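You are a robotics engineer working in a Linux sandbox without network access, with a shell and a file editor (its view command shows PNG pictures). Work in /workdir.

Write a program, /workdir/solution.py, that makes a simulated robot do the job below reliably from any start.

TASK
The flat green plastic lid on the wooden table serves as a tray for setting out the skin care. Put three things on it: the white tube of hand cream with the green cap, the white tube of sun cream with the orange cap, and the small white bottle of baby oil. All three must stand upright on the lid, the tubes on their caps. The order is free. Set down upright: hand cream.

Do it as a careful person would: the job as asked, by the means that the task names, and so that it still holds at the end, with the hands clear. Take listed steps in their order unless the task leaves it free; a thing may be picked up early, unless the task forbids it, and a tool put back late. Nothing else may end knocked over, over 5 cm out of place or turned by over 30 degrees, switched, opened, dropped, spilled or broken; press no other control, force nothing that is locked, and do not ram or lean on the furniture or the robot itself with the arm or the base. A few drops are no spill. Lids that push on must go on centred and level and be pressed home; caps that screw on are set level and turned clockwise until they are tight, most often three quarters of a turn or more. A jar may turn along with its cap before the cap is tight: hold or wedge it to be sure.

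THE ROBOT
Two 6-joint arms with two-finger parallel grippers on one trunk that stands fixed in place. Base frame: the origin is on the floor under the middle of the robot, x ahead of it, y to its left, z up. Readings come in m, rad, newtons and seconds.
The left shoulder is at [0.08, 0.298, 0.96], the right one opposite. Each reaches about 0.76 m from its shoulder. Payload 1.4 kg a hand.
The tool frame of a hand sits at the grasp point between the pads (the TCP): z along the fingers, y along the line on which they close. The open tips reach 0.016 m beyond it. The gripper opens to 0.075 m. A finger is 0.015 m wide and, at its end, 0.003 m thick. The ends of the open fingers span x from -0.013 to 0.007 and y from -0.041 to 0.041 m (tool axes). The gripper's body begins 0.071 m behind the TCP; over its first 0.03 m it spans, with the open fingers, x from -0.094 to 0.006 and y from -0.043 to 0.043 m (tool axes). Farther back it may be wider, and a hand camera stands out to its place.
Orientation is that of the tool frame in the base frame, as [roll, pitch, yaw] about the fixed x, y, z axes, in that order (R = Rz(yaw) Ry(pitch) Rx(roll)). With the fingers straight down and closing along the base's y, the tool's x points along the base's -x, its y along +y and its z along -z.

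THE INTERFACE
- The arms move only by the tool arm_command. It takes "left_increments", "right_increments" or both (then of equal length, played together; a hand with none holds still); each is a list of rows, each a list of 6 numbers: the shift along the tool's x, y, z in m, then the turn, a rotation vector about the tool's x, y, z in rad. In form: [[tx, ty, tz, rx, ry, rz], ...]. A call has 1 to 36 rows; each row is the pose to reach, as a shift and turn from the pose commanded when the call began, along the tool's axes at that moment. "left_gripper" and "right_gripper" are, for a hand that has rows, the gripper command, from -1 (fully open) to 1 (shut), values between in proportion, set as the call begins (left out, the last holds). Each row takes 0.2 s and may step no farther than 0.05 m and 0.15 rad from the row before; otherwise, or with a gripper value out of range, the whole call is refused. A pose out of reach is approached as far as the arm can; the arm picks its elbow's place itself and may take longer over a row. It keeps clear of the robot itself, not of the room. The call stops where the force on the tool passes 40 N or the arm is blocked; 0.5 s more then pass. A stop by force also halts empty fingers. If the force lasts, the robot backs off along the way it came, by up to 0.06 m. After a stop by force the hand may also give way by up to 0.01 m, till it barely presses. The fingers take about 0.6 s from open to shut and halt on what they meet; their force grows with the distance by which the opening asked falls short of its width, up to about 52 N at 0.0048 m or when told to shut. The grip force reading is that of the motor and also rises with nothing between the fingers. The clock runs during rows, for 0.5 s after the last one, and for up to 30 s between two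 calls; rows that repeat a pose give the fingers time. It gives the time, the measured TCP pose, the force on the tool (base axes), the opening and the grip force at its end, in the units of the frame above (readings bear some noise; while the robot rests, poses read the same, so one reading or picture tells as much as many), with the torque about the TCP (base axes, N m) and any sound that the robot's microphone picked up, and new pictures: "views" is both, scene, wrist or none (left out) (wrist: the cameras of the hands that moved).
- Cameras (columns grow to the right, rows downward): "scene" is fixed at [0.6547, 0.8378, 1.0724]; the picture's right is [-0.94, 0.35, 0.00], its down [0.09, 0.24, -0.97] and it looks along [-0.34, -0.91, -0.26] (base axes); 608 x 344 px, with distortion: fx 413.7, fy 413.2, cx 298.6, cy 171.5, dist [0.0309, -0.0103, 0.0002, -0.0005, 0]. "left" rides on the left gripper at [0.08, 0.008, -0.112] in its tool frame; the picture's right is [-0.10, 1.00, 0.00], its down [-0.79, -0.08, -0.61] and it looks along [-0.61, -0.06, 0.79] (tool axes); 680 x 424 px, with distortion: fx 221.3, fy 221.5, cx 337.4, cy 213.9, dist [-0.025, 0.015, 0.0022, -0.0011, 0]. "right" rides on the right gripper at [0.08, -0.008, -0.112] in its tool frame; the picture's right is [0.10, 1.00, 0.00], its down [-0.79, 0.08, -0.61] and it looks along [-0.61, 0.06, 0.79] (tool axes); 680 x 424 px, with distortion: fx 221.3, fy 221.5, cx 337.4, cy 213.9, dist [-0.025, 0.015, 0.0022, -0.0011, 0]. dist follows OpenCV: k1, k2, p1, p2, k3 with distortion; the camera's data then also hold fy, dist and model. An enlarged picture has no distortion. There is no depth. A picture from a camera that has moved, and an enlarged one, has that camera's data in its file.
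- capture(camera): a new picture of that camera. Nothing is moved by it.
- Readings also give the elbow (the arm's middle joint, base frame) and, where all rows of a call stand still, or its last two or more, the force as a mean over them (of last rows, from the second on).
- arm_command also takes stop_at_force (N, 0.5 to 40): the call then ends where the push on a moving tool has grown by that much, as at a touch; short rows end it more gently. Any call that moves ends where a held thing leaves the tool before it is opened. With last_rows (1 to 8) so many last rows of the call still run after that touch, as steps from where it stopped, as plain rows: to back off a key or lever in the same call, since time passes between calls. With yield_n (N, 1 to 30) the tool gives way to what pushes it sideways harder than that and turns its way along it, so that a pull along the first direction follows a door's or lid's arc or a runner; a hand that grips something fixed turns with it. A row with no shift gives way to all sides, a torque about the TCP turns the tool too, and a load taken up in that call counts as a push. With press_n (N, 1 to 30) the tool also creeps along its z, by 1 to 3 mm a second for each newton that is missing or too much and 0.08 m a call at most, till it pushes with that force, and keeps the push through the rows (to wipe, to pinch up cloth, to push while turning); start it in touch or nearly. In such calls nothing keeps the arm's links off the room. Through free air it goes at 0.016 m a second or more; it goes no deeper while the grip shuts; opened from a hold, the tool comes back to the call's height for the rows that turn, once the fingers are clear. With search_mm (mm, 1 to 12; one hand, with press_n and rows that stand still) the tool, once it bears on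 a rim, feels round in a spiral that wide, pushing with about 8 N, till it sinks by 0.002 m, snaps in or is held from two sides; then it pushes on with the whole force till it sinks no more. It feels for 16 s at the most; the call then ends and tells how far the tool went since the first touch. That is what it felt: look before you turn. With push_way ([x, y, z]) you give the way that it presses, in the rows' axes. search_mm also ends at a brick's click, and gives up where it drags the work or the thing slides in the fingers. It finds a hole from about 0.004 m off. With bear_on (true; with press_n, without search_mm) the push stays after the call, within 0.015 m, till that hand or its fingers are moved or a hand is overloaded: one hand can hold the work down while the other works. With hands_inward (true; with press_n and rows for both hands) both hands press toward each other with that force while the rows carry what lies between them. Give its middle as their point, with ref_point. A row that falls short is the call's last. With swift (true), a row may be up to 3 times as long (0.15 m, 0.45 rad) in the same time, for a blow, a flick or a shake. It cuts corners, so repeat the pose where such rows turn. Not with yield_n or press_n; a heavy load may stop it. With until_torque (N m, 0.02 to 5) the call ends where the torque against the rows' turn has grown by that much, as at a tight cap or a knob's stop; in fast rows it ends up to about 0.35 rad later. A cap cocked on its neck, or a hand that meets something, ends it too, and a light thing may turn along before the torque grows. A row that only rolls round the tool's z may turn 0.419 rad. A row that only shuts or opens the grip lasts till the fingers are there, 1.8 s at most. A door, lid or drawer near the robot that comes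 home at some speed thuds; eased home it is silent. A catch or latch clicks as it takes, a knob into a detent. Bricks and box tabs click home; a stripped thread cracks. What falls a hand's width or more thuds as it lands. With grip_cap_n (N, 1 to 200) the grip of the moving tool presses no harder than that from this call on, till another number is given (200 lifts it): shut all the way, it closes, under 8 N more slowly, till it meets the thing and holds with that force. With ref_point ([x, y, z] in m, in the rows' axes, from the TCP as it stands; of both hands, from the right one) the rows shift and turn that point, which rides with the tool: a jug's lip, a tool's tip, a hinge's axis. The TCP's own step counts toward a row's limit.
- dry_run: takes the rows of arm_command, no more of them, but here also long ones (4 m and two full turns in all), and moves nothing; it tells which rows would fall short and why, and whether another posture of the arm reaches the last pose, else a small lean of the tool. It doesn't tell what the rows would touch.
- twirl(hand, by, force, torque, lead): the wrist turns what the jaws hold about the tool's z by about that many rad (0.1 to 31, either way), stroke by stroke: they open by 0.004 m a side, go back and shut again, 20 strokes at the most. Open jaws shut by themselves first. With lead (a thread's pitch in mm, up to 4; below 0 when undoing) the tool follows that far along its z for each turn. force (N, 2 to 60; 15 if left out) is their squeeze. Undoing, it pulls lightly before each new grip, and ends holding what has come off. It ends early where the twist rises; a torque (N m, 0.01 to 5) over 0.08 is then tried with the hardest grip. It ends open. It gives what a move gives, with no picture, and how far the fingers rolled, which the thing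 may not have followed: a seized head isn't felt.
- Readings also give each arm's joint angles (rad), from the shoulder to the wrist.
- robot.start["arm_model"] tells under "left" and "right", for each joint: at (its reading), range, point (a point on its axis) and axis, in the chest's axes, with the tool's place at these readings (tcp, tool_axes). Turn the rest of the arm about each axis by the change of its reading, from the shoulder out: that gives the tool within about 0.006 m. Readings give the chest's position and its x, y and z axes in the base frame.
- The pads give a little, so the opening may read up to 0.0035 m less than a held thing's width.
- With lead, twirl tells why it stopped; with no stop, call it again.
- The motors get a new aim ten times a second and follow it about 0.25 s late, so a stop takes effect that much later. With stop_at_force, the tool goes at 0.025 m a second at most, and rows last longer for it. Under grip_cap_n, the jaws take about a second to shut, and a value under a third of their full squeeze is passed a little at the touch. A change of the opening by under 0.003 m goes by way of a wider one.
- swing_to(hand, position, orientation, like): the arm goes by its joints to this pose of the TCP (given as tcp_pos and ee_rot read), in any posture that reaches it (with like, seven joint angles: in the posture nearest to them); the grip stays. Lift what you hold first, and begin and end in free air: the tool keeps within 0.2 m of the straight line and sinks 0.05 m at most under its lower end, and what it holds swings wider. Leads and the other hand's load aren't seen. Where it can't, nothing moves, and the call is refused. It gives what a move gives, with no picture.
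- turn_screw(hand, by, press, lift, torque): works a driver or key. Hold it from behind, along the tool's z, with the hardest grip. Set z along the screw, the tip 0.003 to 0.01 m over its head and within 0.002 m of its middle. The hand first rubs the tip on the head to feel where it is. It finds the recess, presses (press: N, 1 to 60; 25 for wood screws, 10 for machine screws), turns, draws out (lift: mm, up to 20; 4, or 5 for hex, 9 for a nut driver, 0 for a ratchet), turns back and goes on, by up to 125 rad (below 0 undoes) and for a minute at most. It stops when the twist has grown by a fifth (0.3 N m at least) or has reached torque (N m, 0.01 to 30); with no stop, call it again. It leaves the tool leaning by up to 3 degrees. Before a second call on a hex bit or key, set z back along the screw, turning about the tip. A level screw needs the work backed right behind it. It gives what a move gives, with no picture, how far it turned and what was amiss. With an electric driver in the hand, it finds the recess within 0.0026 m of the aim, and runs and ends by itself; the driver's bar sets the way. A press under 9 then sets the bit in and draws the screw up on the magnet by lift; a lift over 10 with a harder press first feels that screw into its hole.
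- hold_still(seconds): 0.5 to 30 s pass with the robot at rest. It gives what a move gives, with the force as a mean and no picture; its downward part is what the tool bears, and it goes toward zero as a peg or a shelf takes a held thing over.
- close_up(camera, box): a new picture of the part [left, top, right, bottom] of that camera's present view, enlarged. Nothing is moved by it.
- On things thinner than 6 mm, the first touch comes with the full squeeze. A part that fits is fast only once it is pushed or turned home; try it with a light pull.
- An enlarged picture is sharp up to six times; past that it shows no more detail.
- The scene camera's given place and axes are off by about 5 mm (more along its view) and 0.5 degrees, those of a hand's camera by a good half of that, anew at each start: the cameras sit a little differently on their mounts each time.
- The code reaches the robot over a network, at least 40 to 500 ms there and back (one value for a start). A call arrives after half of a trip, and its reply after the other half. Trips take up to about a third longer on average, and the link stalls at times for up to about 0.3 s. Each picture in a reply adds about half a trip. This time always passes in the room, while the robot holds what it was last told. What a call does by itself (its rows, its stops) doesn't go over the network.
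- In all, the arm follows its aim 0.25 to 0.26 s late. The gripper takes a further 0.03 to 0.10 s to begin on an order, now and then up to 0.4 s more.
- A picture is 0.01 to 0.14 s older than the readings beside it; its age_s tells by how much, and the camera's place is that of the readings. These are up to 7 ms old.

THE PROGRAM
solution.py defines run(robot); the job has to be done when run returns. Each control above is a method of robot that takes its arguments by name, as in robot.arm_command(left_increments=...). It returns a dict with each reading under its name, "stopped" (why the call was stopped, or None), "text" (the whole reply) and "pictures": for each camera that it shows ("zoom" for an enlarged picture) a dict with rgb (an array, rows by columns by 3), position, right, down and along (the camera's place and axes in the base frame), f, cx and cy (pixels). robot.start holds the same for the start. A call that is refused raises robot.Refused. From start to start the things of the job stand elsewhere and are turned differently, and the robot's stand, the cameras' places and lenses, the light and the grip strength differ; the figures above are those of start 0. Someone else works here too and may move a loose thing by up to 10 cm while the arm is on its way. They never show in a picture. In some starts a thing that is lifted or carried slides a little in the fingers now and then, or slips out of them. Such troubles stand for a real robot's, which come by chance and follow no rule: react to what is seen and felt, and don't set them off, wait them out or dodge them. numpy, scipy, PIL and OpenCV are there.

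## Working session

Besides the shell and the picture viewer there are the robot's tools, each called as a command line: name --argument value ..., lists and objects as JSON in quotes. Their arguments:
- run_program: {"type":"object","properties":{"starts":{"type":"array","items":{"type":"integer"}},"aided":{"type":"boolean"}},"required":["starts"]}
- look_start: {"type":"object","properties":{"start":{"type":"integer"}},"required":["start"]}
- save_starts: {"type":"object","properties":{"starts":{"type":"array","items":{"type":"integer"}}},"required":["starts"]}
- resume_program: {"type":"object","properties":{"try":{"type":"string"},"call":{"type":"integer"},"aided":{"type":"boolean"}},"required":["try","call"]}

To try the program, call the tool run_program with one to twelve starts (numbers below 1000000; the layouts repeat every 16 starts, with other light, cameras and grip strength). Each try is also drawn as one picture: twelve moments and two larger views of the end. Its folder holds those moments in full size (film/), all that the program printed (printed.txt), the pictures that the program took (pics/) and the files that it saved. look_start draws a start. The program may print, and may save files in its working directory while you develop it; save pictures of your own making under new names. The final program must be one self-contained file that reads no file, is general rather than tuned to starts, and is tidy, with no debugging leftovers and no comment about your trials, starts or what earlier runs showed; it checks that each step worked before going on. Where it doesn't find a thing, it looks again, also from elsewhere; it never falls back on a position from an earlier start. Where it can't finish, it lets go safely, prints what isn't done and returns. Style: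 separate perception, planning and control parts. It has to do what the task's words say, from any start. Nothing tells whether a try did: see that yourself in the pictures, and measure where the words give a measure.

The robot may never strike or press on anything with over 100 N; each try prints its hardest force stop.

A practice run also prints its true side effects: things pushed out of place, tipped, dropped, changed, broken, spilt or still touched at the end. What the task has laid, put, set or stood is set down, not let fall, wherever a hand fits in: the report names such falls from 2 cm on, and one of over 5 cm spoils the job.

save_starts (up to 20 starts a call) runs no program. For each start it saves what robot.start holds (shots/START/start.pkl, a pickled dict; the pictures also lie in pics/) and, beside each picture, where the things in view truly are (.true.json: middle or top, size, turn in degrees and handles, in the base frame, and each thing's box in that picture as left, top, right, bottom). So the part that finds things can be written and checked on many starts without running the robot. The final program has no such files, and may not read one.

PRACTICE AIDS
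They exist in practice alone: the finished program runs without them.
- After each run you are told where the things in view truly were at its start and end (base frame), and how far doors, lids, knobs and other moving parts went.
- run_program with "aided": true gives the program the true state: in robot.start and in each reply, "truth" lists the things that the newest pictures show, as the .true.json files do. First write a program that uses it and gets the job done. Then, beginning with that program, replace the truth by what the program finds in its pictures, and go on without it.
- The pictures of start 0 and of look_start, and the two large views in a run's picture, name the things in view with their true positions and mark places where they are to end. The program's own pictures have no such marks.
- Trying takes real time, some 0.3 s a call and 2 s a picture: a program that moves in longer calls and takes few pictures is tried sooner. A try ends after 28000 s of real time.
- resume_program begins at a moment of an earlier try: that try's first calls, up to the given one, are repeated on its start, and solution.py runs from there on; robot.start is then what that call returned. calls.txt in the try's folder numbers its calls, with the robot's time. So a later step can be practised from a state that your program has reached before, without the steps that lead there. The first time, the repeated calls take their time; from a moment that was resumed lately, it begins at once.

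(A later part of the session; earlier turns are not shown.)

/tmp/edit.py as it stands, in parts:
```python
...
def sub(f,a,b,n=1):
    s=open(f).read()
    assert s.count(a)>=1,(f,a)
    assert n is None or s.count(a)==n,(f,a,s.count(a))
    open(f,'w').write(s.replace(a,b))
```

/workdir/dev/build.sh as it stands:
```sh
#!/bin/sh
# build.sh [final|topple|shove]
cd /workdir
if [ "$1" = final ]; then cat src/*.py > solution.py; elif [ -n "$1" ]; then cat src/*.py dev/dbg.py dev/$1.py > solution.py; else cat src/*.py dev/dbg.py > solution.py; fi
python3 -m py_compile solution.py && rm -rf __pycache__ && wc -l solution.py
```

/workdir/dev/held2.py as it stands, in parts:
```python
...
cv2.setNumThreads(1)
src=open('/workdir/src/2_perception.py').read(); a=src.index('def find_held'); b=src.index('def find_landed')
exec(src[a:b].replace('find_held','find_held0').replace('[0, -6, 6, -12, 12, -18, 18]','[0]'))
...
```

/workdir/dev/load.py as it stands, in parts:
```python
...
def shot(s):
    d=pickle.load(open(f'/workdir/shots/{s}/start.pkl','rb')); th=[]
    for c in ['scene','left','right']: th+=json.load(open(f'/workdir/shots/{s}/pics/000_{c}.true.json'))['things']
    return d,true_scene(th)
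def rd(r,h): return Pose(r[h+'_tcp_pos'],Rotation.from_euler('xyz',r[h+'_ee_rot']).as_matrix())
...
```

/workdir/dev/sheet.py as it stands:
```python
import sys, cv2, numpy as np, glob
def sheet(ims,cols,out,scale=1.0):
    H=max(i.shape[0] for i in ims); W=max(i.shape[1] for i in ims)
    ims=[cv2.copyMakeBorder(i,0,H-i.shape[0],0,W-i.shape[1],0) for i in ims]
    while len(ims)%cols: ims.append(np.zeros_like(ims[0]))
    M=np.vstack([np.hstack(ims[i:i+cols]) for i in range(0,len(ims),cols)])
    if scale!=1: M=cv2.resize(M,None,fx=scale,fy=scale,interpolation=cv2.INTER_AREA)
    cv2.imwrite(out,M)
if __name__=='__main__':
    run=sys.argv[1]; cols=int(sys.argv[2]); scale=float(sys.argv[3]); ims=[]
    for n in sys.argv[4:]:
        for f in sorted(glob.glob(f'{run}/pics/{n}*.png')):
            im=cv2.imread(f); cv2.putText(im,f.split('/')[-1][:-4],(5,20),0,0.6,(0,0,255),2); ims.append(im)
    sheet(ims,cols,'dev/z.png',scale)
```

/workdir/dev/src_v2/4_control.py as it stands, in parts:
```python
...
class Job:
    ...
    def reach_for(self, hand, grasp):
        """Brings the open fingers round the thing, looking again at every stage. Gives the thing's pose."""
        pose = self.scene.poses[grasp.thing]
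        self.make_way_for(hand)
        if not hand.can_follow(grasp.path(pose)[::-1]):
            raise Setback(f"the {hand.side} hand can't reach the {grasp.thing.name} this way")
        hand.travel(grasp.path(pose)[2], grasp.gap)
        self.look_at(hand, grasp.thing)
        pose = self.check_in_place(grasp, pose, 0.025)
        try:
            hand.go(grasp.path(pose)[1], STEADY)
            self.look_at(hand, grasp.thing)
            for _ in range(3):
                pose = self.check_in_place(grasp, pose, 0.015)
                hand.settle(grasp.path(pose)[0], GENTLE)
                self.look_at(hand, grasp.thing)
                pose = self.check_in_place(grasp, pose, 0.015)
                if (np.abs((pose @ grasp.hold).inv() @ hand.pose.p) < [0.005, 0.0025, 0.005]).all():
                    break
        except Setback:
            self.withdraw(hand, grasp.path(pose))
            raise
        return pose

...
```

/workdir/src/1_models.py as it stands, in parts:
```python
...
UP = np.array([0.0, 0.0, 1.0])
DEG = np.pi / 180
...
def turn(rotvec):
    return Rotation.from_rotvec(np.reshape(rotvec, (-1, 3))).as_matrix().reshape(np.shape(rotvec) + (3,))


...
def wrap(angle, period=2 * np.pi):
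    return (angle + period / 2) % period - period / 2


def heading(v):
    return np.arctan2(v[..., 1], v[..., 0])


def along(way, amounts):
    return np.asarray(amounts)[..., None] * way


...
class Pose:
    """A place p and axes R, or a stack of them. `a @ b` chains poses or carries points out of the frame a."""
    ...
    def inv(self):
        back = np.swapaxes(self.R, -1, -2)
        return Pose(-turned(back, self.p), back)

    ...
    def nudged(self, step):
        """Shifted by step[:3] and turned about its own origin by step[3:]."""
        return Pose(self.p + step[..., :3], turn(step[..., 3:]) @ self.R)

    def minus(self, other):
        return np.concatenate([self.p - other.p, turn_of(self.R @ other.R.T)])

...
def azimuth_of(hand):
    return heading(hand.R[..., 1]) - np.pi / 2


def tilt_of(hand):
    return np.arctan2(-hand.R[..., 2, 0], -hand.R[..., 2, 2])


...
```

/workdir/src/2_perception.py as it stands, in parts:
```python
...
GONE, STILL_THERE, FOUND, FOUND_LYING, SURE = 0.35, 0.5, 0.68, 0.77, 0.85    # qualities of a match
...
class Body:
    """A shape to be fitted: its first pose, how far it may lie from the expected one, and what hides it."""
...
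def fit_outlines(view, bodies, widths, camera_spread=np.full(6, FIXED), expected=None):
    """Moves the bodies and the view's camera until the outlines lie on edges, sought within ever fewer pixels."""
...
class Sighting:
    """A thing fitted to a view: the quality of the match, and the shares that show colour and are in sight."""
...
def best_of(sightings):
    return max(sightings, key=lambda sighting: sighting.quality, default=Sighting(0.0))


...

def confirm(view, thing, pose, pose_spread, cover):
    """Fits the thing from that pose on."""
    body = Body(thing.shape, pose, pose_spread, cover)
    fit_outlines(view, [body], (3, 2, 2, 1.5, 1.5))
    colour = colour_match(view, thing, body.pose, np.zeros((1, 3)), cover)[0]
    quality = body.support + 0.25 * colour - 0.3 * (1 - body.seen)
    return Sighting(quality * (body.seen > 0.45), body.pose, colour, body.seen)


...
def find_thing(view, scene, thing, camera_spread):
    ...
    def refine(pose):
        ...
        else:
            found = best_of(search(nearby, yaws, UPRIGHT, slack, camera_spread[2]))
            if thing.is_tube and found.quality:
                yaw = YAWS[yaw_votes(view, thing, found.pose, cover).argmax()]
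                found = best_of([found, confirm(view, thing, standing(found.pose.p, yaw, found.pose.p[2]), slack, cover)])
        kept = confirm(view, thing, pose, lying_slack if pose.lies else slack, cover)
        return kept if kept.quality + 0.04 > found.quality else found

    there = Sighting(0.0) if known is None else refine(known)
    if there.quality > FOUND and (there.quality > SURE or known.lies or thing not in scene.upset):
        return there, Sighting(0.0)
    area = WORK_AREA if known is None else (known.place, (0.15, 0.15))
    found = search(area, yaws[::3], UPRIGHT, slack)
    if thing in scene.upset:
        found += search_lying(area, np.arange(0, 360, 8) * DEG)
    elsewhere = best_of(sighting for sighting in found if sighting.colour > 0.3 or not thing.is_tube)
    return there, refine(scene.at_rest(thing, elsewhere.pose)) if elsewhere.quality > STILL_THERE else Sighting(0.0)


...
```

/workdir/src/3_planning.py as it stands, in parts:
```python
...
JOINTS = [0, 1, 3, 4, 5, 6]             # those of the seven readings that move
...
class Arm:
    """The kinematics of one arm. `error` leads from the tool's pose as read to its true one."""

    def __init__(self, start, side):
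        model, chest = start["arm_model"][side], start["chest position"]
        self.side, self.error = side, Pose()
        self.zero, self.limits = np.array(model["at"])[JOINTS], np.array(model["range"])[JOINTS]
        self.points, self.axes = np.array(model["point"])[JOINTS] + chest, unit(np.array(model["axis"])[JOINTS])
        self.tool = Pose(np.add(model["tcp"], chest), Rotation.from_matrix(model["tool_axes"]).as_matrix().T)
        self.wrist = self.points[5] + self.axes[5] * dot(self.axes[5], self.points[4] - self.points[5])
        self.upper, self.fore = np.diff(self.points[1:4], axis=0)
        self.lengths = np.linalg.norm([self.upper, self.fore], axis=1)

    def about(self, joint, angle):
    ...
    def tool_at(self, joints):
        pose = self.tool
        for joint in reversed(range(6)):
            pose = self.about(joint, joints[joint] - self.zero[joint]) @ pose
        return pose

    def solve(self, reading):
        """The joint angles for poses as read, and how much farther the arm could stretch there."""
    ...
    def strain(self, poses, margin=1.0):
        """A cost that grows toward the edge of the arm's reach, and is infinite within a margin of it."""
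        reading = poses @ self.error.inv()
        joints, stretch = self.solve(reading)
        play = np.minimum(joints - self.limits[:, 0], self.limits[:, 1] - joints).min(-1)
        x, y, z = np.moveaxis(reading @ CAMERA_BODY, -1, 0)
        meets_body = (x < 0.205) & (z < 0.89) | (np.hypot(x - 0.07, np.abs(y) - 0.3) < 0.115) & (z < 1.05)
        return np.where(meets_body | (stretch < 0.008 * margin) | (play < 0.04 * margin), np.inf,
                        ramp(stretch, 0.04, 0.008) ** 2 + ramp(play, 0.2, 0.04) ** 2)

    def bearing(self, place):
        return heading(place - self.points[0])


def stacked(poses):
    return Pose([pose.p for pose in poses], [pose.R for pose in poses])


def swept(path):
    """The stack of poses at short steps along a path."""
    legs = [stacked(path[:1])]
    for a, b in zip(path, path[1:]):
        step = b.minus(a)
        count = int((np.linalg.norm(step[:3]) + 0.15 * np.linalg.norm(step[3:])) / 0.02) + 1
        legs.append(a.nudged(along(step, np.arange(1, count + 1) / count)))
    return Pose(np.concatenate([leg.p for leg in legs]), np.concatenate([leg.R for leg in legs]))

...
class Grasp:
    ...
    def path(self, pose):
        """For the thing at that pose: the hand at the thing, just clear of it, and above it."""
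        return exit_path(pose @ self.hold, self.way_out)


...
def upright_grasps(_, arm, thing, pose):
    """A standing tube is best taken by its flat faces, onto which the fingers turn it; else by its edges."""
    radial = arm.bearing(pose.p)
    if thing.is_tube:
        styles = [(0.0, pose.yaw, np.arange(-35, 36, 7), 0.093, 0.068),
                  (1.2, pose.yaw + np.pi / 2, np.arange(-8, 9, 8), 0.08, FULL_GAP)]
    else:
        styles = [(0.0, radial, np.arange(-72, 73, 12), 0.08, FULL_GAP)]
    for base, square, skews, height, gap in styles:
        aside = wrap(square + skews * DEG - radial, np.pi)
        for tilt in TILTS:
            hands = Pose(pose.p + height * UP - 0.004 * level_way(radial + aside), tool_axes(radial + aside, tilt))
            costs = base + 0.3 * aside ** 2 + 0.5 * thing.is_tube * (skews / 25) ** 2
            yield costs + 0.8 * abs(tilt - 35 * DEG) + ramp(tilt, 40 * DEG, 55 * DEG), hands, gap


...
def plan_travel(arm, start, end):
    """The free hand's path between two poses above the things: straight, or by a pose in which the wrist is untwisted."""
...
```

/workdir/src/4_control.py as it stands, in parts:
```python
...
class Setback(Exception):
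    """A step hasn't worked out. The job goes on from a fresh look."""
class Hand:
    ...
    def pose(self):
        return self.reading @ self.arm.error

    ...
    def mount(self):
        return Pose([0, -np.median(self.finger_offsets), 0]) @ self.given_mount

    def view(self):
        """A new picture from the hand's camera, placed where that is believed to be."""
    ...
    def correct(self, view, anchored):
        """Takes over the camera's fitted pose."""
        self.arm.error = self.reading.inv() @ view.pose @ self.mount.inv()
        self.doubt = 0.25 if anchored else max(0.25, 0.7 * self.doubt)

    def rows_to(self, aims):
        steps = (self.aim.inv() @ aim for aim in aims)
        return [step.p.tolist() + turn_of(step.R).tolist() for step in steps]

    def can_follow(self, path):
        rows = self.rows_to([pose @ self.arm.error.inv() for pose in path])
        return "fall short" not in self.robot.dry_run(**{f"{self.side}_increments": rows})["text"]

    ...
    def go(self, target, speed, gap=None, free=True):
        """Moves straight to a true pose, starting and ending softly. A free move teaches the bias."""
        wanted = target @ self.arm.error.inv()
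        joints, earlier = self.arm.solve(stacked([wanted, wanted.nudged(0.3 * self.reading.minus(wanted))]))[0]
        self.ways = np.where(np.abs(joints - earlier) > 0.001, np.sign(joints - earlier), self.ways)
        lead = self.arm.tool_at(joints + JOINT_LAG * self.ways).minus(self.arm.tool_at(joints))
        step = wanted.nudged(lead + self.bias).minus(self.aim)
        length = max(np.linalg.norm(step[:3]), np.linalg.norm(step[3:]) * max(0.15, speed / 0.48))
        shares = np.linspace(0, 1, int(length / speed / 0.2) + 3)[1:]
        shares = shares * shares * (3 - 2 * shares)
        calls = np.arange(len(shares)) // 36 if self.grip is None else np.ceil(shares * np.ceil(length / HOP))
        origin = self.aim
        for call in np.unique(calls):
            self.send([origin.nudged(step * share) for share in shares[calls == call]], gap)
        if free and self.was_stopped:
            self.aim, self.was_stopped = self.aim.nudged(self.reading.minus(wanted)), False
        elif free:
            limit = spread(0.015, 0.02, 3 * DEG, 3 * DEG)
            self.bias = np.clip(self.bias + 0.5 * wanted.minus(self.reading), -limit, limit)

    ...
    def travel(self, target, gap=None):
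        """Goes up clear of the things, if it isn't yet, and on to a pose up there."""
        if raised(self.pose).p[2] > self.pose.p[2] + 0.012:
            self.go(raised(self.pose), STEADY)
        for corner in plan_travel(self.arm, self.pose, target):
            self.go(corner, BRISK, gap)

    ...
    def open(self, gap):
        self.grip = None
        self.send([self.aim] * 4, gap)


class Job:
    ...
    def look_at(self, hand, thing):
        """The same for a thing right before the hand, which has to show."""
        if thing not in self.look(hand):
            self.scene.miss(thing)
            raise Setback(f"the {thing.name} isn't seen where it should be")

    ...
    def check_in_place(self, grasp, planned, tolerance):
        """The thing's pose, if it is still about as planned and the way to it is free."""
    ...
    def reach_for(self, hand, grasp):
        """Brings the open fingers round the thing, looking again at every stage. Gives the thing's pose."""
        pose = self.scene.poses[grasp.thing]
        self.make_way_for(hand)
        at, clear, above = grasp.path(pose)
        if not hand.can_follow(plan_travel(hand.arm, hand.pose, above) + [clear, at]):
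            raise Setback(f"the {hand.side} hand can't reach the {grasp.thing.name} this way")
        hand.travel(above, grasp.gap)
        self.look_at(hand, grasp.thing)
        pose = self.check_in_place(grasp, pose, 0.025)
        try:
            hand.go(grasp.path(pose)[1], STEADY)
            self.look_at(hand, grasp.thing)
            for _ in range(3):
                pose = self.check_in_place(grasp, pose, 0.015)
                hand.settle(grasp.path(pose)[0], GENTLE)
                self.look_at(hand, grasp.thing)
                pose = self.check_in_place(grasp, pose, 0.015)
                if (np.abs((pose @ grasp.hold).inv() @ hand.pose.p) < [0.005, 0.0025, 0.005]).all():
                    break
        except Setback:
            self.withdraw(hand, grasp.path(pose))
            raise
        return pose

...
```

```bash
cd /workdir; cat > dev/em.py <<'E'
exec(open('/workdir/dev/load.py').read())
import re
d,_=shot(0); arms={h:Arm(d,h) for h in('left','right')}
data=[]
for run in sorted(glob.glob('/workdir/runs/0[12][16]_*'))+sorted(glob.glob('/workdir/runs/022_*')):
    if not glob.glob(run+'/looks.pkl') or int(run[14:17])<16: continue
    D=pickle.load(open(run+'/looks.pkl','rb')); ok={int(l.split()[0]) for l in open(run+'/log.txt') if re.search(r'look (left|right).*tray=1',l)}
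    for side in arms:
        Ls=[L for L in D['looks'] if L['pic'][1]==side]; rows=[]
        cam=lambda m:Pose(m['position'],Rotation.from_matrix(np.c_[m['right'],m['down'],m['along']]).as_matrix())
        for a,b in zip(Ls,Ls[1:]):
            n=a['pic'][0]
            if n not in ok: continue
            r=next(x for x in D['log'][n::-1] if side+'_joint angles' in x); T=rd(r,side)
            true=cam(a['pic'][2])@cam(b['pic'][2]).inv()@Pose(*b['cam']); H=true@cam(a['pic'][2]).inv()@T
            rows.append((T,H.minus(T),np.array(r[side+'_joint angles'])[JOINTS],a['held'],n))
        if len(rows)>8: data.append((run[14:],side,rows))
pickle.dump([(r,s,[((T.p,T.R),e,q,h,n) for T,e,q,h,n in rows]) for r,s,rows in data],open('/tmp/em.pkl','wb'))
for run,side,rows in data[:2]+[x for x in data if x[0] in('021_start70','022_start79')]:
    print(run,side)
    for T,e,q,h,n in rows[::2]:
        Rz=turn(UP*arms[side].bearing(T.p)); print(n,f'az{wrap(azimuth_of(T)-arms[side].bearing(T.p))/DEG:4.0f} t{tilt_of(T)/DEG:3.0f}','tool',T.R.T@e[:3]*1000,T.R.T@e[3:]/DEG,'swing',Rz.T@e[:3]*1000,Rz.T@e[3:]/DEG,h or '')
E
timeout 200 python3 dev/em.py
```

```text
016_start36 right
6 az   8 t 25 tool [ 6.4 -6.8  5.2] [-0.5  2.4  3.2] swing [-2.8 -7.2 -7.4] [ 1.5  2.6 -2.7] 
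44 az  13 t 42 tool [ 6.9 -6.4  7.3] [-0.8  2.6  3.2] swing [ 1.4 -6.7 -9.7] [ 2.1  3.1 -1.9] 
50 az  12 t 42 tool [ 8.3 -6.7  8.6] [-0.9  2.7  3.3] swing [  1.   -7.2 -11.6] [ 2.3  3.1 -2. ] hand cream
59 az   1 t 43 tool [ 9.4 -9.3  8. ] [-0.3  3.2  2.8] swing [ -1.3  -9.8 -11.8] [ 2.   3.1 -2. ] hand cream
67 az  38 t 38 tool [ 9.9 -3.2  4. ] [-1.8  1.9  4. ] swing [-2.1 -6.  -9.1] [ 2.   3.9 -2.1] 
71 az  33 t 42 tool [12.  -5.8  1.2] [-1.6  2.4  4.2] swing [-3.3 -9.8 -8.5] [ 2.2  4.  -2.2] 
82 az   2 t 42 tool [ 10.5 -11.7   7.6] [-0.5  3.7  2.7] swing [ -2.4 -12.8 -11.6] [ 2.1  3.6 -2. ] sun cream
90 az  -0 t 45 tool [ 10.4 -11.3   8.1] [-0.4  3.6  2.6] swing [ -1.7 -12.  -12.3] [ 2.1  3.5 -1.8] 
016_start37 right
6 az -10 t 24 tool [10.7 -4.4 -5.1] [-1.1  0.7 -0.7] swing [-12.4  -2.3   0.3] [0.8 0.5 1.1] 
11 az -32 t 36 tool [ 7.  -6.5 -3.2] [-0.8  0.8 -1. ] swing [-9.8 -1.6 -1.5] [0.5 0.7 1.3] 
17 az -27 t 35 tool [ 6. -8.  0.] [-1.4  0.9 -1.1] swing [-8.  -4.9 -3.5] [0.8 0.6 1.7] hand cream
27 az  -2 t 35 tool [ 9.7 -5.  -3. ] [-1.6  0.8 -1.1] swing [-9.8 -4.6 -3.2] [0.7 0.7 1.9] hand cream
35 az  -8 t 36 tool [10.1 -7.7 -3.5] [-1.5  0.6 -0.9] swing [-11.3  -6.2  -3.1] [0.7 0.5 1.6] 
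40 az  -7 t 36 tool [ 8.1 -6.7 -4. ] [-1.8  0.8 -1.2] swing [-9.7 -5.5 -1.3] [0.9 0.8 2. ] 
46 az  -8 t 35 tool [ 9.1 -6.4 -3.8] [-1.7  0.9 -1.3] swing [-10.4  -5.1  -2. ] [0.8 0.8 2.1] sun cream
57 az  -2 t 36 tool [10.  -4.7 -3.2] [-1.4  1.3 -1.3] swing [-10.1  -4.4  -3.2] [0.5 1.3 1.9] sun cream
021_start70 left
4 az  30 t 26 tool [ 1.6 -4.8 -9.5] [ 1.3 -4.4 -1.3] swing [-2.4 -6.9  8. ] [ 0.8 -4.7  0.7] 
16 az   1 t 29 tool [ -3.3  11.2 -11.5] [-1.  -4.9 -0.2] swing [-3.  11.3 11.6] [ 0.8 -4.9  0.7] 
25 az   0 t 30 tool [ -2.4  11.  -11.8] [-0.8 -4.6 -0.1] swing [-3.9 11.1 11.3] [ 0.7 -4.6  0.5] baby oil
36 az   0 t 30 tool [  2.1   7.4 -10.9] [-1.  -4.6 -0. ] swing [-7.3  7.4  8.4] [ 0.9 -4.6  0.5] baby oil
46 az -84 t 30 tool [11.9 -2.7 -8. ] [-4.8 -1.2  2.3] swing [-4.2 13.9  0.9] [-0.6 -5.4  0.4] 
52 az -74 t 34 tool [ 7.9 -1.8 -5.6] [-4.9 -1.7  2.9] swing [-4.3  8.9  0.4] [-0.1 -5.9  0.4] 
66 az  -1 t 33 tool [  1.8   2.9 -12.7] [-1.2 -4.7  0.6] swing [-8.4  4.   9.3] [ 1.3 -4.7  0.7] sun cream
75 az   1 t 33 tool [  0.7   5.6 -13. ] [-1.3 -4.7 -0.1] swing [-7.8  5.7 10.4] [ 1.1 -4.7  0.8] 
120 az   0 t 30 tool [  4.7   1.1 -13.2] [-1.1 -4.6  0.3] swing [-10.7   1.3   9. ] [ 1.2 -4.6  0.5] hand cream
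022_start79 left
3 az  14 t 25 tool [-5.8 -0.9  2.7] [-1.5 -4.  -0.6] swing [6.4 0.7 0. ] [ 2.1 -3.6  1.2] 
15 az  -1 t 37 tool [-6.4  0.3 -0.9] [-2.4 -3.  -0.1] swing [4.6 0.3 4.5] [ 1.8 -3.   1.6] 
23 az  -1 t 37 tool [-6.7 -2.  -3.6] [-2.4 -2.7  0. ] swing [ 3.2 -1.8  7. ] [ 1.9 -2.6  1.5] 
37 az  -2 t 36 tool [-3.9 -6.4 -1.5] [-2.6 -2.8  0. ] swing [ 2.1 -6.4  3.7] [ 2.  -2.8  1.6] baby oil
47 az  -3 t 40 tool [-4.6 -5.5 -1.5] [-2.6 -2.8  0. ] swing [ 2.2 -5.5  4.3] [ 1.8 -2.8  1.8] 
55 az  46 t 36 tool [-4.4 -6.8 -2.5] [-0.1 -4.1 -1.5] swing [ 6.3 -3.3  4.5] [ 2.4 -3.4  1.2] 
63 az  47 t 35 tool [-2.3 -7.4 -5.3] [ 0.2 -3.8 -1.1] swing [ 4.7 -6.   5.5] [ 2.2 -3.2  0.7] sun cream
80 az  12 t 22 tool [-6.5 -3.3  0.1] [-2.2 -3.7 -0.3] swing [ 6.6 -1.9  2.5] [ 2.6 -3.2  1.2] 
92 az  22 t 12 tool [-3.  -2.8  0.8] [-1.1 -4.4  0.2] swing [ 3.9 -1.4 -0.1] [ 2.7 -3.7  0.2] 
100 az  20 t 11 tool [-2.4 -1.6 -0.3] [-0.4 -5.4  0.1] swing [ 2.7 -0.7  0.8] [ 2.3 -4.9  0. ] 
114 az -74 t 14 tool [9.9 8.4 3.5] [-2.8 -1.4  2.3] swing [ 5.6 10.7 -5.8] [-0.4 -3.6 -1.5] sun cream
124 az -79 t 18 tool [12.4  4.8 -1.6] [-2.3 -0.2  1.6] swing [ 2.3 13.  -2.4] [ 0.3 -2.7 -0.8] 
022_start79 right
7 az   8 t 25 tool [-4.3 -3.2 -5.7] [ 1.3 -1.1  0.9] swing [ 1.9 -3.   7. ] [-0.6 -1.2 -1.4] 
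139 az  49 t 34 tool [ 0.4 -1.8 -0.6] [ 1.8 -0.   0.7] swing [ 0.9 -1.7  0.3] [-0.7 -0.8 -1.6] 
145 az  43 t 45 tool [-0.6 -2.4  0.6] [ 1.8 -0.   0.4] swing [ 2.3 -1.2 -0.1] [-0.8 -0.7 -1.6] 
158 az   1 t 45 tool [-2.3 -1.9  0.6] [ 1.  -0.9  0.9] swing [ 2.1 -1.9  1.2] [-0.1 -0.9 -1.4] hand cream
167 az   1 t 46 tool [-2.1 -1.9  0.6] [ 1.  -1.1  0.9] swing [ 1.9 -1.8  1.1] [-0.  -1.1 -1.3] 
```

```bash
cd /workdir; cat > dev/em2.py <<'E'
exec(open('/workdir/dev/load.py').read())
d,_=shot(0); arms={h:Arm(d,h) for h in('left','right')}
data=pickle.load(open('/tmp/em.pkl','rb'))
def frame(arm,T,back,kind):
    p=T@[0,0,-back] if back>=0 else T@(arm.tool.inv()@arm.wrist)
    if kind=='tool': return Pose(p,T.R)
    if kind=='base': return Pose(p)
    w=T@(arm.tool.inv()@arm.wrist)
    return Pose(p,turn(UP*arm.bearing(w if kind=='wrist' else T.p)))
def pred(arm,A,e,B,m):
    H=A.nudged(e)
    if m[0]=='joint':
        dq=arm.solve(H)[0]-arm.solve(A)[0]; q=arm.solve(B)[0]; return B.nudged(arm.tool_at(q+dq).minus(arm.tool_at(q)))
    if m[0]=='mix':
        a,b=pred(arm,A,e,B,('tool',0)),pred(arm,A,e,B,m[2]); return b.nudged(m[1]*a.minus(b))
    F,G=frame(arm,A,m[1],m[0]),frame(arm,B,m[1],m[0]); E=F.inv()@H@A.inv()@F
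    return G@E@G.inv()@B
print(arms['left'].tool.inv()@arms['left'].wrist*1000, arms['left'].axes, arms['left'].points*1000)
for m in [('tool',0),('base',0),('tcp',0),('wrist',0),('wrist',0.1),('wrist',-1),('joint',),('mix',0.3,('wrist',0)),('mix',0.3,('wrist',-1)),('mix',0.5,('wrist',-1))]:
    R=[]
    for run,side,rows in data:
        arm=arms[side]
        for a,b in zip(rows,rows[1:]):
            A,B=Pose(*a[0]),Pose(*b[0]); r=pred(arm,A,a[1],B,m).minus(B.nudged(b[1]))
            R.append((np.linalg.norm(B.minus(A)[3:])/DEG,np.linalg.norm(r[:3])*1000,np.linalg.norm(r[3:])/DEG))
    R=np.array(R); s=str(m).ljust(28)
    for lo,hi in((0,15),(15,45),(45,200)):
        X=R[(R[:,0]>=lo)&(R[:,0]<hi)]; s+=f' | n{len(X)} mm{np.percentile(X[:,1],[50,90,99])} deg{np.percentile(X[:,2],[50,90,99])}'
    print(s)
E
timeout 400 python3 dev/em2.py
```

```text
[ -44.1   -0.  -166.3] [[ 0.   0.  -1. ]
 [ 0.1  1.   0. ]
 [ 0.1  1.   0. ]
 [ 0.1  1.   0. ]
 [ 1.  -0.1  0. ]
 [-0.  -0.   1. ]] [[  60.   300.1  919.1]
 [  79.9  297.7  960. ]
 [  83.3  297.3 1224. ]
 [ 333.2  267.8 1207.2]
 [ 373.4  263.  1133.7]
 [ 334.6  267.8 1098. ]]
('tool', 0)                  | n578 mm[1.8 3.9 8. ] deg[0.3 0.6 1.9] | n91 mm[ 5.1 12.6 19.2] deg[1.2 3.1 4.8] | n59 mm[10.  22.  34.6] deg[2.3 5.6 7. ]
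('base', 0)                  | n578 mm[1.8 4.  8.3] deg[0.3 0.7 1.8] | n91 mm[ 4.5 11.2 15.8] deg[0.8 2.1 3.9] | n59 mm[ 8.8 15.7 21.2] deg[1.5 3.4 7.6]
('tcp', 0)                   | n578 mm[1.8 4.2 8.2] deg[0.3 0.6 1. ] | n91 mm[ 4.6 10.8 15.6] deg[0.7 1.3 2.3] | n59 mm[ 8.2 16.9 21.6] deg[1.1 3.1 8.2]
('wrist', 0)                 | n578 mm[1.9 4.2 8.7] deg[0.3 0.5 0.9] | n91 mm[ 4.6 10.7 15.6] deg[0.8 1.3 2. ] | n59 mm[ 8.5 18.2 21.8] deg[1.1 3.  7.8]
('wrist', 0.1)               | n578 mm[1.8 4.1 8.2] deg[0.3 0.5 0.9] | n91 mm[ 4.3  9.6 15.3] deg[0.8 1.3 2. ] | n59 mm[ 7.8 16.9 21.7] deg[1.1 3.  7.8]
('wrist', -1)                | n578 mm[1.8 4.  8.4] deg[0.3 0.5 0.9] | n91 mm[ 4.2  9.9 16.1] deg[0.8 1.3 2. ] | n59 mm[ 7.4 15.7 22.5] deg[1.1 3.  7.8]
('joint',)                   | n578 mm[ 2.7  7.  16.3] deg[0.3 0.6 1. ] | n91 mm[ 7.7 15.7 21.2] deg[0.7 1.2 1.9] | n59 mm[ 9.  18.  22.6] deg[1.2 2.6 6.4]
('mix', 0.3, ('wrist', 0))   | n578 mm[1.8 4.1 7.7] deg[0.3 0.6 0.9] | n91 mm[ 4.  10.2 15.3] deg[0.7 1.5 2.3] | n59 mm[ 7.3 15.  22.2] deg[1.  2.6 5.5]
('mix', 0.3, ('wrist', -1))  | n578 mm[1.8 3.9 7.2] deg[0.3 0.6 0.9] | n91 mm[ 3.9 10.  14.5] deg[0.7 1.5 2.3] | n59 mm[ 7.  14.8 20.4] deg[1.  2.6 5.5]
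('mix', 0.5, ('wrist', -1))  | n578 mm[1.7 3.9 7.2] deg[0.3 0.6 1.2] | n91 mm[ 3.9  9.8 13.8] deg[0.7 1.9 2.9] | n59 mm[ 7.  17.5 21.6] deg[1.5 3.3 4.2]
```

```bash
cd /workdir; grep -n "error" src/*.py dev/dbg.py dev/shove.py dev/topple.py dev/t3.py dev/t4.py; mkdir -p dev/bak5; cp src/*.py dev/bak5/; cat /tmp/edit.py; python3 - <<'E'
exec(open('/tmp/edit.py').read())
sub('src/3_planning.py','''    """The kinematics of one arm. `error` leads from the tool's pose as read to its true one."""
''','''    """The kinematics of one arm.

    `error` is the shift and the turn from the tool's pose as read to its true one, in axes that swing with the arm.
    """
''')
sub('src/3_planning.py','self.side, self.error = side, Pose()','self.side, self.error = side, np.zeros((2, 3))')
sub('src/3_planning.py','''        reading = poses @ self.error.inv()
''','''        reading = self.as_read(poses)
''')
sub('src/3_planning.py','''        return heading(place - self.points[0])
''','''        return heading(place - self.points[0])

    def error_at(self, poses):
        swing = turn(along(UP, self.bearing(poses.p)))
        return np.concatenate([swing @ part for part in self.error], -1)

    def as_true(self, reading):
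        return reading.nudged(self.error_at(reading))

    def as_read(self, poses):
        return poses.nudged(-self.error_at(poses))

    def learn_error(self, reading, pose):
        self.error = pose.minus(reading).reshape(2, 3) @ turn(UP * self.bearing(reading.p))
''')
sub('src/4_control.py','return self.reading @ self.arm.error','return self.arm.as_true(self.reading)')
sub('src/4_control.py','self.arm.error = self.reading.inv() @ view.pose @ self.mount.inv()','self.arm.learn_error(self.reading, view.pose @ self.mount.inv())')
sub('src/4_control.py','rows = self.rows_to([pose @ self.arm.error.inv() for pose in path])','rows = self.rows_to(map(self.arm.as_read, path))')
sub('src/4_control.py','wanted = target @ self.arm.error.inv()','wanted = self.arm.as_read(target)')
sub('src/4_control.py','''        at, clear, above = grasp.path(pose)
        if not hand.can_follow(plan_travel(hand.arm, hand.pose, above) + [clear, at]):
            raise Setback(f"the {hand.side} hand can't reach the {grasp.thing.name} this way")
        hand.travel(above, grasp.gap)
        self.look_at(hand, grasp.thing)
        pose = self.check_in_place(grasp, pose, 0.025)
''','''        hand.travel(grasp.path(pose)[2], grasp.gap)
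        self.look_at(hand, grasp.thing)
        pose = self.check_in_place(grasp, pose, 0.025)
        if not hand.can_follow(grasp.path(pose)[1::-1]):
            raise Setback(f"the {hand.side} hand can't reach the {grasp.thing.name} this way")
''')
sub('src/2_perception.py','''def confirm(view, thing, pose, pose_spread, cover):
    """Fits the thing from that pose on."""
    body = Body(thing.shape, pose, pose_spread, cover)
    fit_outlines(view, [body], (3, 2, 2, 1.5, 1.5))
''','''def confirm(view, thing, pose, pose_spread, cover, widths=(3, 2, 2, 1.5, 1.5)):
    """Fits the thing from that pose on."""
    body = Body(thing.shape, pose, pose_spread, cover)
    fit_outlines(view, [body], widths)
''')
sub('src/2_perception.py','''    there = Sighting(0.0) if known is None else refine(known)
''','''    there = Sighting(0.0) if known is None else refine(known)
    if there.quality > STILL_THERE and camera_spread[3] > DEG and not known.lies:   # it may seem to lean
        there = best_of([there, confirm(view, thing, there.pose, slack, cover, (8, 6, 4, 3, 2, 1.5, 1.5))])
''')
sub('src/3_planning.py','np.arange(-35, 36, 7), 0.093, 0.068)','np.arange(-35, 36, 7), 0.095, 0.068)')
E
cat dev/t3.py | head -30
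```

```text
src/3_planning.py:26:    """The kinematics of one arm. `error` leads from the tool's pose as read to its true one."""
src/3_planning.py:30:        self.side, self.error = side, Pose()
src/3_planning.py:67:        reading = poses @ self.error.inv()
src/4_control.py:28:        self.doubt = 1.0                                    # about the arm's error, from 0 to 1
src/4_control.py:41:        return self.reading @ self.arm.error
src/4_control.py:62:        self.arm.error = self.reading.inv() @ view.pose @ self.mount.inv()
src/4_control.py:70:        rows = self.rows_to([pose @ self.arm.error.inv() for pose in path])
src/4_control.py:96:        wanted = target @ self.arm.error.inv()
import re
def sub(f,a,b,n=1):
    s=open(f).read()
    assert s.count(a)>=1,(f,a)
    assert n is None or s.count(a)==n,(f,a,s.count(a))
    open(f,'w').write(s.replace(a,b))
exec(open('/workdir/dev/load.py').read())
np.set_printoptions(precision=3)
for s in map(int,sys.argv[1:]):
    d,S=shot(s); arms={Arm(d,h):rd(d,h) for h in ('left','right')}
    for p in S.poses.values(): S.widen_table(p.p)
    line=f'{s:2d}'; t0=time.time()
    for _ in range(3):
        g=plan_move(S,[t for t in S.poses if not S.stands_on_tray(t)],arms,[])
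        if g is None: line+=' NONE'; break
        p=S.poses[g.thing]; H=p@g.hold; r=room(S.others(g.thing),swept(g.path(p)),hand_balls(g.gap)); sk=wrap(azimuth_of(g.hold),np.pi)/DEG*g.thing.is_tube
        g.hold=gripped(p,H,g.thing); p=H@g.hold.inv()
        c,spot=plan_spot(S,g,g.goal(g)); cc,path=plan_carry(S,g,p,spot)
        xy=(S.tray.inv()@spot.p)[:2]*1000
        line+=f' | {g.thing.name[:4]} {g.arm.side[0]} t{180-H.lean/DEG:.0f} az{wrap(azimuth_of(H))/DEG:4.0f} sk{sk:4.0f} r{r*1000:3.0f} {xy[0]:3.0f},{xy[1]:4.0f} c{c:.1f} n{len(path)}'
        S.poses[g.thing]=spot
    print(line,f'{time.time()-t0:.1f}s',flush=True)
```

```bash
cd /workdir; export OMP_NUM_THREADS=1 OPENBLAS_NUM_THREADS=1; timeout 300 python3 dev/t3.py 0 1 2 3 4 5 6 7 8 9 10 11 12 13 14 15; dev/build.sh
```

```text
 0 | baby l t35 az  35 sk   0 r 76   0, 105 c0.0 n2 | hand l t35 az -13 sk   0 r 53   0,-105 c0.0 n2 | sun  l t35 az-109 sk  14 r129   0,   0 c0.0 n2 1.0s
 1 | baby l t35 az   6 sk  -0 r 73   0, 105 c0.0 n2 | sun  l t40 az -13 sk   0 r155 -23,   0 c0.1 n2 | hand r t45 az -18 sk   7 r245 -46,-105 c0.3 n2 1.3s
 2 | baby l t40 az  -1 sk   0 r 40 -23, 105 c0.1 n2 | sun  l t40 az -62 sk   7 r144 -46,   0 c0.2 n2 | hand l t55 az -46 sk  35 r119 -23,-105 c0.3 n2 1.1s
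 3 | baby l t35 az   0 sk   0 r125   0, 105 c0.0 n2 | sun  l t40 az  43 sk  -7 r108 -23,   0 c0.1 n2 | hand l t40 az -22 sk  -7 r248 -46,-105 c0.3 n2 1.6s
 4 | baby l t35 az -50 sk   0 r 33   0, 105 c0.0 n2 | hand r t40 az  27 sk   0 r 32   0,-105 c0.0 n2 | sun  l t35 az -98 sk   7 r117 -23,   0 c0.1 n2 1.3s
 5 | hand r t40 az -10 sk  14 r 29   0,-105 c0.0 n2 | sun  r t40 az  15 sk   0 r120 -23,   0 c0.1 n2 | baby l t40 az -38 sk   0 r179 -46, 105 c0.2 n2 1.2s
 6 | baby l t35 az  18 sk  -0 r 35   0, 105 c0.0 n2 | sun  l t35 az -97 sk   7 r103   0,   0 c0.0 n2 | hand l t35 az-107 sk   7 r126   0,-105 c0.1 n2 1.2s
 7 | baby l t40 az -49 sk  -0 r 32   0, 105 c0.0 n2 | hand r t40 az -23 sk   7 r 62 -23,-105 c0.1 n2 | sun  l t40 az  26 sk  -7 r136 -46,   0 c0.2 n2 1.3s
 8 | baby l t40 az -26 sk  -0 r 33 -46, 105 c0.2 n3 | sun  l t40 az -83 sk   7 r146 -69,   0 c0.7 n2 | hand r t55 az   2 sk   0 r240 -69,-105 c0.8 n2 1.9s
 9 | hand r t40 az  27 sk   0 r 85   0,-105 c0.1 n2 | baby l t40 az -36 sk  -0 r 42 -23, 105 c0.1 n2 | sun  r t40 az  64 sk   0 r177 -46,   0 c0.2 n2 1.0s
10 | baby l t35 az -31 sk  -0 r 40   0, 105 c0.0 n2 | sun  l t35 az  -5 sk  -7 r151 -23,   0 c0.2 n2 | hand r t35 az -53 sk   7 r179   0,-105 c0.0 n2 1.1s
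11 | baby l t40 az -43 sk   0 r 36 -46, 105 c0.2 n2 | sun  l t40 az  -8 sk  -7 r174 -69,   0 c0.9 n2 | hand r t40 az -59 sk   7 r169 -69,-105 c0.9 n2 1.3s
12 | baby l t40 az   0 sk  -0 r140 -23, 105 c0.1 n2 | sun  l t40 az   0 sk  -7 r 91 -46,   0 c0.2 n2 | hand l t45 az -62 sk   0 r167 -69,-105 c0.8 n2 1.0s
13 | baby l t40 az -27 sk  -0 r 35   0, 105 c0.0 n2 | sun  l t40 az -64 sk   0 r 84 -23,   0 c0.1 n2 | hand r t40 az -31 sk   7 r227 -46,-105 c0.3 n2 1.2s
14 | baby l t40 az -19 sk   0 r 49   0, 105 c0.0 n2 | hand r t40 az  -5 sk   0 r 90 -23,-105 c0.1 n2 | sun  r t40 az  49 sk   0 r140 -69,   0 c0.7 n2 1.1s
15 | baby l t35 az -14 sk  -0 r 90   0, 105 c0.1 n2 | hand r t40 az  75 sk  -7 r 46 -46,-105 c0.5 n2 | sun  l t40 az  30 sk  -7 r103 -23,   0 c0.1 n2 1.4s
1671 solution.py
```

run_program --starts '[70,54,86,82,83,84,85,87]' --aided true

```text
start 70: the program ran to its end; ended at 252 s after 195 calls; force stops 0; side effects: none; picture: runs/023_start70/film.png
truly, at the start (base frame, m): hand cream tube middle [0.386, -0.015, 0.822], turned 66.0 degrees; green box lid middle [0.6, 0.232, 0.759], turned -90.0 degrees; sun cream tube middle [0.422, 0.136, 0.822], turned 76.0 degrees; baby oil bottle middle [0.406, 0.411, 0.818], turned -108.0 degrees; lid middle [0.406, 0.411, 0.879], turned -108.0 degrees; clamp light button middle [0.253, 0.623, 0.846], slid to -0.0 (shut 0.0, open 0.003)
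truly, at the end (base frame, m): hand cream tube middle [0.579, 0.126, 0.835], turned 155.0 degrees; green box lid middle [0.6, 0.232, 0.759], turned -90.0 degrees; sun cream tube middle [0.581, 0.231, 0.835], turned 170.0 degrees; baby oil bottle middle [0.6, 0.335, 0.832], turned -158.0 degrees; clamp light button middle [0.253, 0.623, 0.846], slid to -0.0 (shut 0.0, open 0.003); lid middle [0.6, 0.335, 0.893], turned -158.0 degrees
truly, parts that move: clamp light button slides from 0 (shut) to 3 (open) mm: -0 at the start, -0 to -0 on the way, -0 at the end
Trying again: the left hand fell short: stopped in row 4 (left hand): the held thing left the tool; the commanded pose is now the measured one.
Trying again: what the left hand holds has slid in its fingers.
Trying again: what the left hand holds has slid in its fingers.

start 54: the program ran to its end; ended at 188 s after 126 calls; force stops 0; side effects: none; picture: runs/023_start54/film.png
truly, at the start (base frame, m): hand cream tube middle [0.386, -0.015, 0.822], turned 66.0 degrees; green box lid middle [0.6, 0.232, 0.759], turned -90.0 degrees; sun cream tube middle [0.422, 0.136, 0.822], turned 76.0 degrees; baby oil bottle middle [0.406, 0.411, 0.818], turned -108.0 degrees; lid middle [0.406, 0.411, 0.879], turned -108.0 degrees; clamp light button middle [0.253, 0.623, 0.846], slid to -0.0 (shut 0.0, open 0.003)
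truly, at the end (base frame, m): hand cream tube middle [0.578, 0.124, 0.835], turned -174.0 degrees; green box lid middle [0.6, 0.232, 0.759], turned -90.0 degrees; sun cream tube middle [0.61, 0.232, 0.835], turned 167.0 degrees; baby oil bottle middle [0.606, 0.336, 0.832], turned -122.0 degrees; lid middle [0.606, 0.336, 0.893], turned -122.0 degrees
truly, parts that move: clamp light button slides from 0 (shut) to 3 (open) mm: -0 at the start, -0 to -0 on the way, -0 at the end

start 86: the program ran to its end; ended at 185 s after 126 calls; force stops 0; side effects: none; picture: runs/023_start86/film.png
truly, at the start (base frame, m): hand cream tube middle [0.386, -0.015, 0.822], turned 66.0 degrees; green box lid middle [0.6, 0.232, 0.759], turned -90.0 degrees; sun cream tube middle [0.422, 0.136, 0.822], turned 76.0 degrees; baby oil bottle middle [0.406, 0.411, 0.818], turned -108.0 degrees; lid middle [0.406, 0.411, 0.879], turned -108.0 degrees
truly, at the end (base frame, m): hand cream tube middle [0.597, 0.127, 0.835], turned 173.0 degrees; green box lid middle [0.6, 0.232, 0.759], turned -90.0 degrees; sun cream tube middle [0.614, 0.232, 0.835], turned 167.0 degrees; baby oil bottle middle [0.6, 0.338, 0.832], turned -123.0 degrees; lid middle [0.6, 0.338, 0.893], turned -123.0 degrees
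truly, parts that move: clamp light button slides from 0 (shut) to 3 (open) mm: -0 at the start, -0 to -0 on the way, -0 at the end

start 82: the program ran to its end; ended at 216 s after 131 calls; force stops 0; side effects: none; picture: runs/023_start82/film.png
truly, at the start (base frame, m): hand cream tube middle [0.639, -0.046, 0.822], turned 99.0 degrees; green box lid middle [0.7, 0.205, 0.759], turned -90.0 degrees; sun cream tube middle [0.459, 0.159, 0.822], turned -69.0 degrees; baby oil bottle middle [0.472, 0.291, 0.818], turned 129.0 degrees; lid middle [0.472, 0.291, 0.879], turned 129.0 degrees; clamp light button middle [0.353, 0.523, 0.846], slid to -0.0 (shut 0.0, open 0.003)
truly, at the end (base frame, m): hand cream tube middle [0.66, 0.099, 0.835], turned 158.0 degrees; green box lid middle [0.7, 0.205, 0.759], turned -90.0 degrees; sun cream tube middle [0.662, 0.203, 0.835], turned -13.0 degrees; baby oil bottle middle [0.685, 0.311, 0.832], turned 131.0 degrees; clamp light button middle [0.353, 0.523, 0.846], slid to -0.0 (shut 0.0, open 0.003); lid middle [0.685, 0.311, 0.893], turned 131.0 degrees
truly, parts that move: clamp light button slides from 0 (shut) to 3 (open) mm: -0 at the start, -0 to -0 on the way, -0 at the end

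start 83: the program ran to its end; ended at 189 s after 121 calls; force stops 0; side effects: none; picture: runs/023_start83/film.png
truly, at the start (base frame, m): hand cream tube middle [0.424, -0.137, 0.822], turned -15.0 degrees; green box lid middle [0.65, 0.113, 0.759], turned -90.0 degrees; sun cream tube middle [0.427, 0.083, 0.822], turned 50.0 degrees; baby oil bottle middle [0.454, 0.3, 0.818], turned 116.0 degrees; lid middle [0.454, 0.3, 0.879], turned 116.0 degrees; clamp light button middle [0.303, 0.523, 0.846], slid to -0.0 (shut 0.0, open 0.003)
truly, at the end (base frame, m): hand cream tube middle [0.605, 0.009, 0.835], turned 28.0 degrees; green box lid middle [0.65, 0.113, 0.759], turned -90.0 degrees; sun cream tube middle [0.611, 0.111, 0.835], turned -13.0 degrees; baby oil bottle middle [0.656, 0.215, 0.832], turned 107.0 degrees; clamp light button middle [0.303, 0.523, 0.846], slid to -0.0 (shut 0.0, open 0.003); lid middle [0.656, 0.215, 0.893], turned 107.0 degrees
truly, parts that move: clamp light button slides from 0 (shut) to 3 (open) mm: -0 at the start, -0 to -0 on the way, -0 at the end

start 84: the program ran to its end; ended at 5 s after 3 calls; force stops 0; side effects: none; picture: runs/023_start84/film.png
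truly, at the start (base frame, m): hand cream tube middle [0.455, -0.144, 0.822], turned -153.0 degrees; green box lid middle [0.604, 0.07, 0.759], turned -90.0 degrees; sun cream tube middle [0.393, -0.046, 0.822], turned 75.0 degrees; baby oil bottle middle [0.392, 0.04, 0.818], turned -130.0 degrees; lid middle [0.392, 0.04, 0.879], turned -130.0 degrees
truly, at the end (base frame, m): hand cream tube middle [0.455, -0.144, 0.822], turned -153.0 degrees; green box lid middle [0.604, 0.07, 0.759], turned -90.0 degrees; sun cream tube middle [0.393, -0.046, 0.822], turned 75.0 degrees; baby oil bottle middle [0.392, 0.04, 0.818], turned -130.0 degrees; lid middle [0.392, 0.04, 0.879], turned -130.0 degrees
CRASH AttributeError: 'NoneType' object has no attribute 'inv'

start 85: the program ran to its end; ended at 182 s after 121 calls; force stops 0; side effects: none; picture: runs/023_start85/film.png
truly, at the start (base frame, m): hand cream tube middle [0.39, -0.255, 0.822], turned -24.0 degrees; green box lid middle [0.65, -0.071, 0.759], turned -90.0 degrees; sun cream tube middle [0.432, -0.164, 0.822], turned 15.0 degrees; baby oil bottle middle [0.414, 0.021, 0.818], turned -71.0 degrees; lid middle [0.414, 0.021, 0.879], turned -71.0 degrees
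truly, at the end (base frame, m): hand cream tube middle [0.653, -0.174, 0.835], turned 6.0 degrees; green box lid middle [0.65, -0.071, 0.759], turned -90.0 degrees; sun cream tube middle [0.618, -0.064, 0.835], turned 23.0 degrees; baby oil bottle middle [0.608, 0.032, 0.832], turned -60.0 degrees
truly, parts that move: clamp light button slides from 0 (shut) to 3 (open) mm: -0 at the start, -0 to -0 on the way, -0 at the end

start 87: the program ran to its end; ended at 213 s after 124 calls; force stops 0; side effects: none; picture: runs/023_start87/film.png
truly, at the start (base frame, m): hand cream tube middle [0.476, -0.141, 0.822], turned 150.0 degrees; green box lid middle [0.65, 0.027, 0.759], turned -90.0 degrees; sun cream tube middle [0.43, 0.017, 0.822], turned -147.0 degrees; baby oil bottle middle [0.473, 0.105, 0.818], turned 14.0 degrees; lid middle [0.473, 0.105, 0.879], turned 14.0 degrees
truly, at the end (base frame, m): hand cream tube middle [0.629, -0.078, 0.835], turned -165.0 degrees; green box lid middle [0.65, 0.027, 0.759], turned -90.0 degrees; sun cream tube middle [0.633, 0.022, 0.835], turned 159.0 degrees; baby oil bottle middle [0.657, 0.132, 0.832], turned 48.0 degrees
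truly, parts that move: clamp light button slides from 0 (shut) to 3 (open) mm: -0 at the start, -0 to -0 on the way, -0 at the end
```

```bash
cd /workdir; cat runs/023_start84/log.txt | cut -c1-240; ls runs/023_start84 runs/023_start84/pics
```

```text
  0    0.0 finger offsets [[np.float64(-0.0015000000000000007)], [np.float64(-0.00075)]]
  0    0.0 look scene  tray=0 d[0 0 0 0 0 0]
  0    0.0 == survey
  1    2.6   go r [300 -405 1040] az0 t20 miss[0.2 0.4 0.9 -0.2 -0.4 0.1] bias[-0 -0 -0] gap75.1
  2    4.8   go l [290 195 1090] az-17 t25 miss[-1.0 0.3 2.0 -0.3 -0.3 0.0] bias[1 -0 -1] gap74.7
  3    4.8 Traceback (most recent call last):
  File "solution.py", line 1667, in run
    try: _run(tap)
         ~~~~^^^^^
  File "solution.py", line 1567, in run
    job.run()
    ~~~~~~~^^
  File "solution.py", line 1556, in run
    self.survey()
    ~~~~~~~~~~~^^
  File "solution.py", line 1605, in new
    out=old(*a,**k)
  File "solution.py", line 1371, in survey
    missing -= set(self.look(hand))
                   ~~~~~~~~~^^^^^^
  File "solution.py", line 1329, in look
    tray_is_sure = TRAY in self.look_from_side(things=[])
                           ~~~~~~~~~~~~~~~~~~~^^^^^^^^^^^
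  File "solution.py", line 1358, in look_from_side
    seen = observe(view, self.scene, doubt * spread(0.006, 0.005, 0.5 * DEG, 0.5 * DEG), things)
  File "solution.py", line 1606, in new
    if after: after(out,*a,**k)
              ~~~~~^^^^^^^^^^^^
  File "solution.py", line 1628, in _obs_after
    b=Body(TRAY,scene.tray,np.full(6,FIXED),view.cover_with(scene.poses.items())); fit_outlines(view,[b],(1.5,)); _G['side']=f'side{int(TRAY in out)}/{b.support:.2f}/{b.seen:.1f}'; return
                                                                                   ~~~~~~~~~~~~^^^^^^^^^^^^^^^^^
  File "solution.py", line 491, in fit_outlines
    points, pixels, outward = outline(view, body.shape, body.pose)
                              ~~~~~~~^^^^^^^^^^^^^^^^^^^^^^^^^^^^^
  File "solution.py", line 446, in outline
    points, normals = shape.rim(pose.inv() @ view.pose.p)
                                ^^^^^^^^
AttributeError: 'NoneType' object has no attribute 'inv'

  3    4.8 END cpu 1.3415838749999998 [[-1.5], [-0.8]]
runs/023_start84:
calls.txt
film
film.png
fit000.jpg
log.txt
looks.pkl
pics
printed.txt
solution.py

runs/023_start84/pics:
000_left.json
000_left.png
000_right.json
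000_right.png
000_scene.json
000_scene.png
003_scene.json
003_scene.png
```

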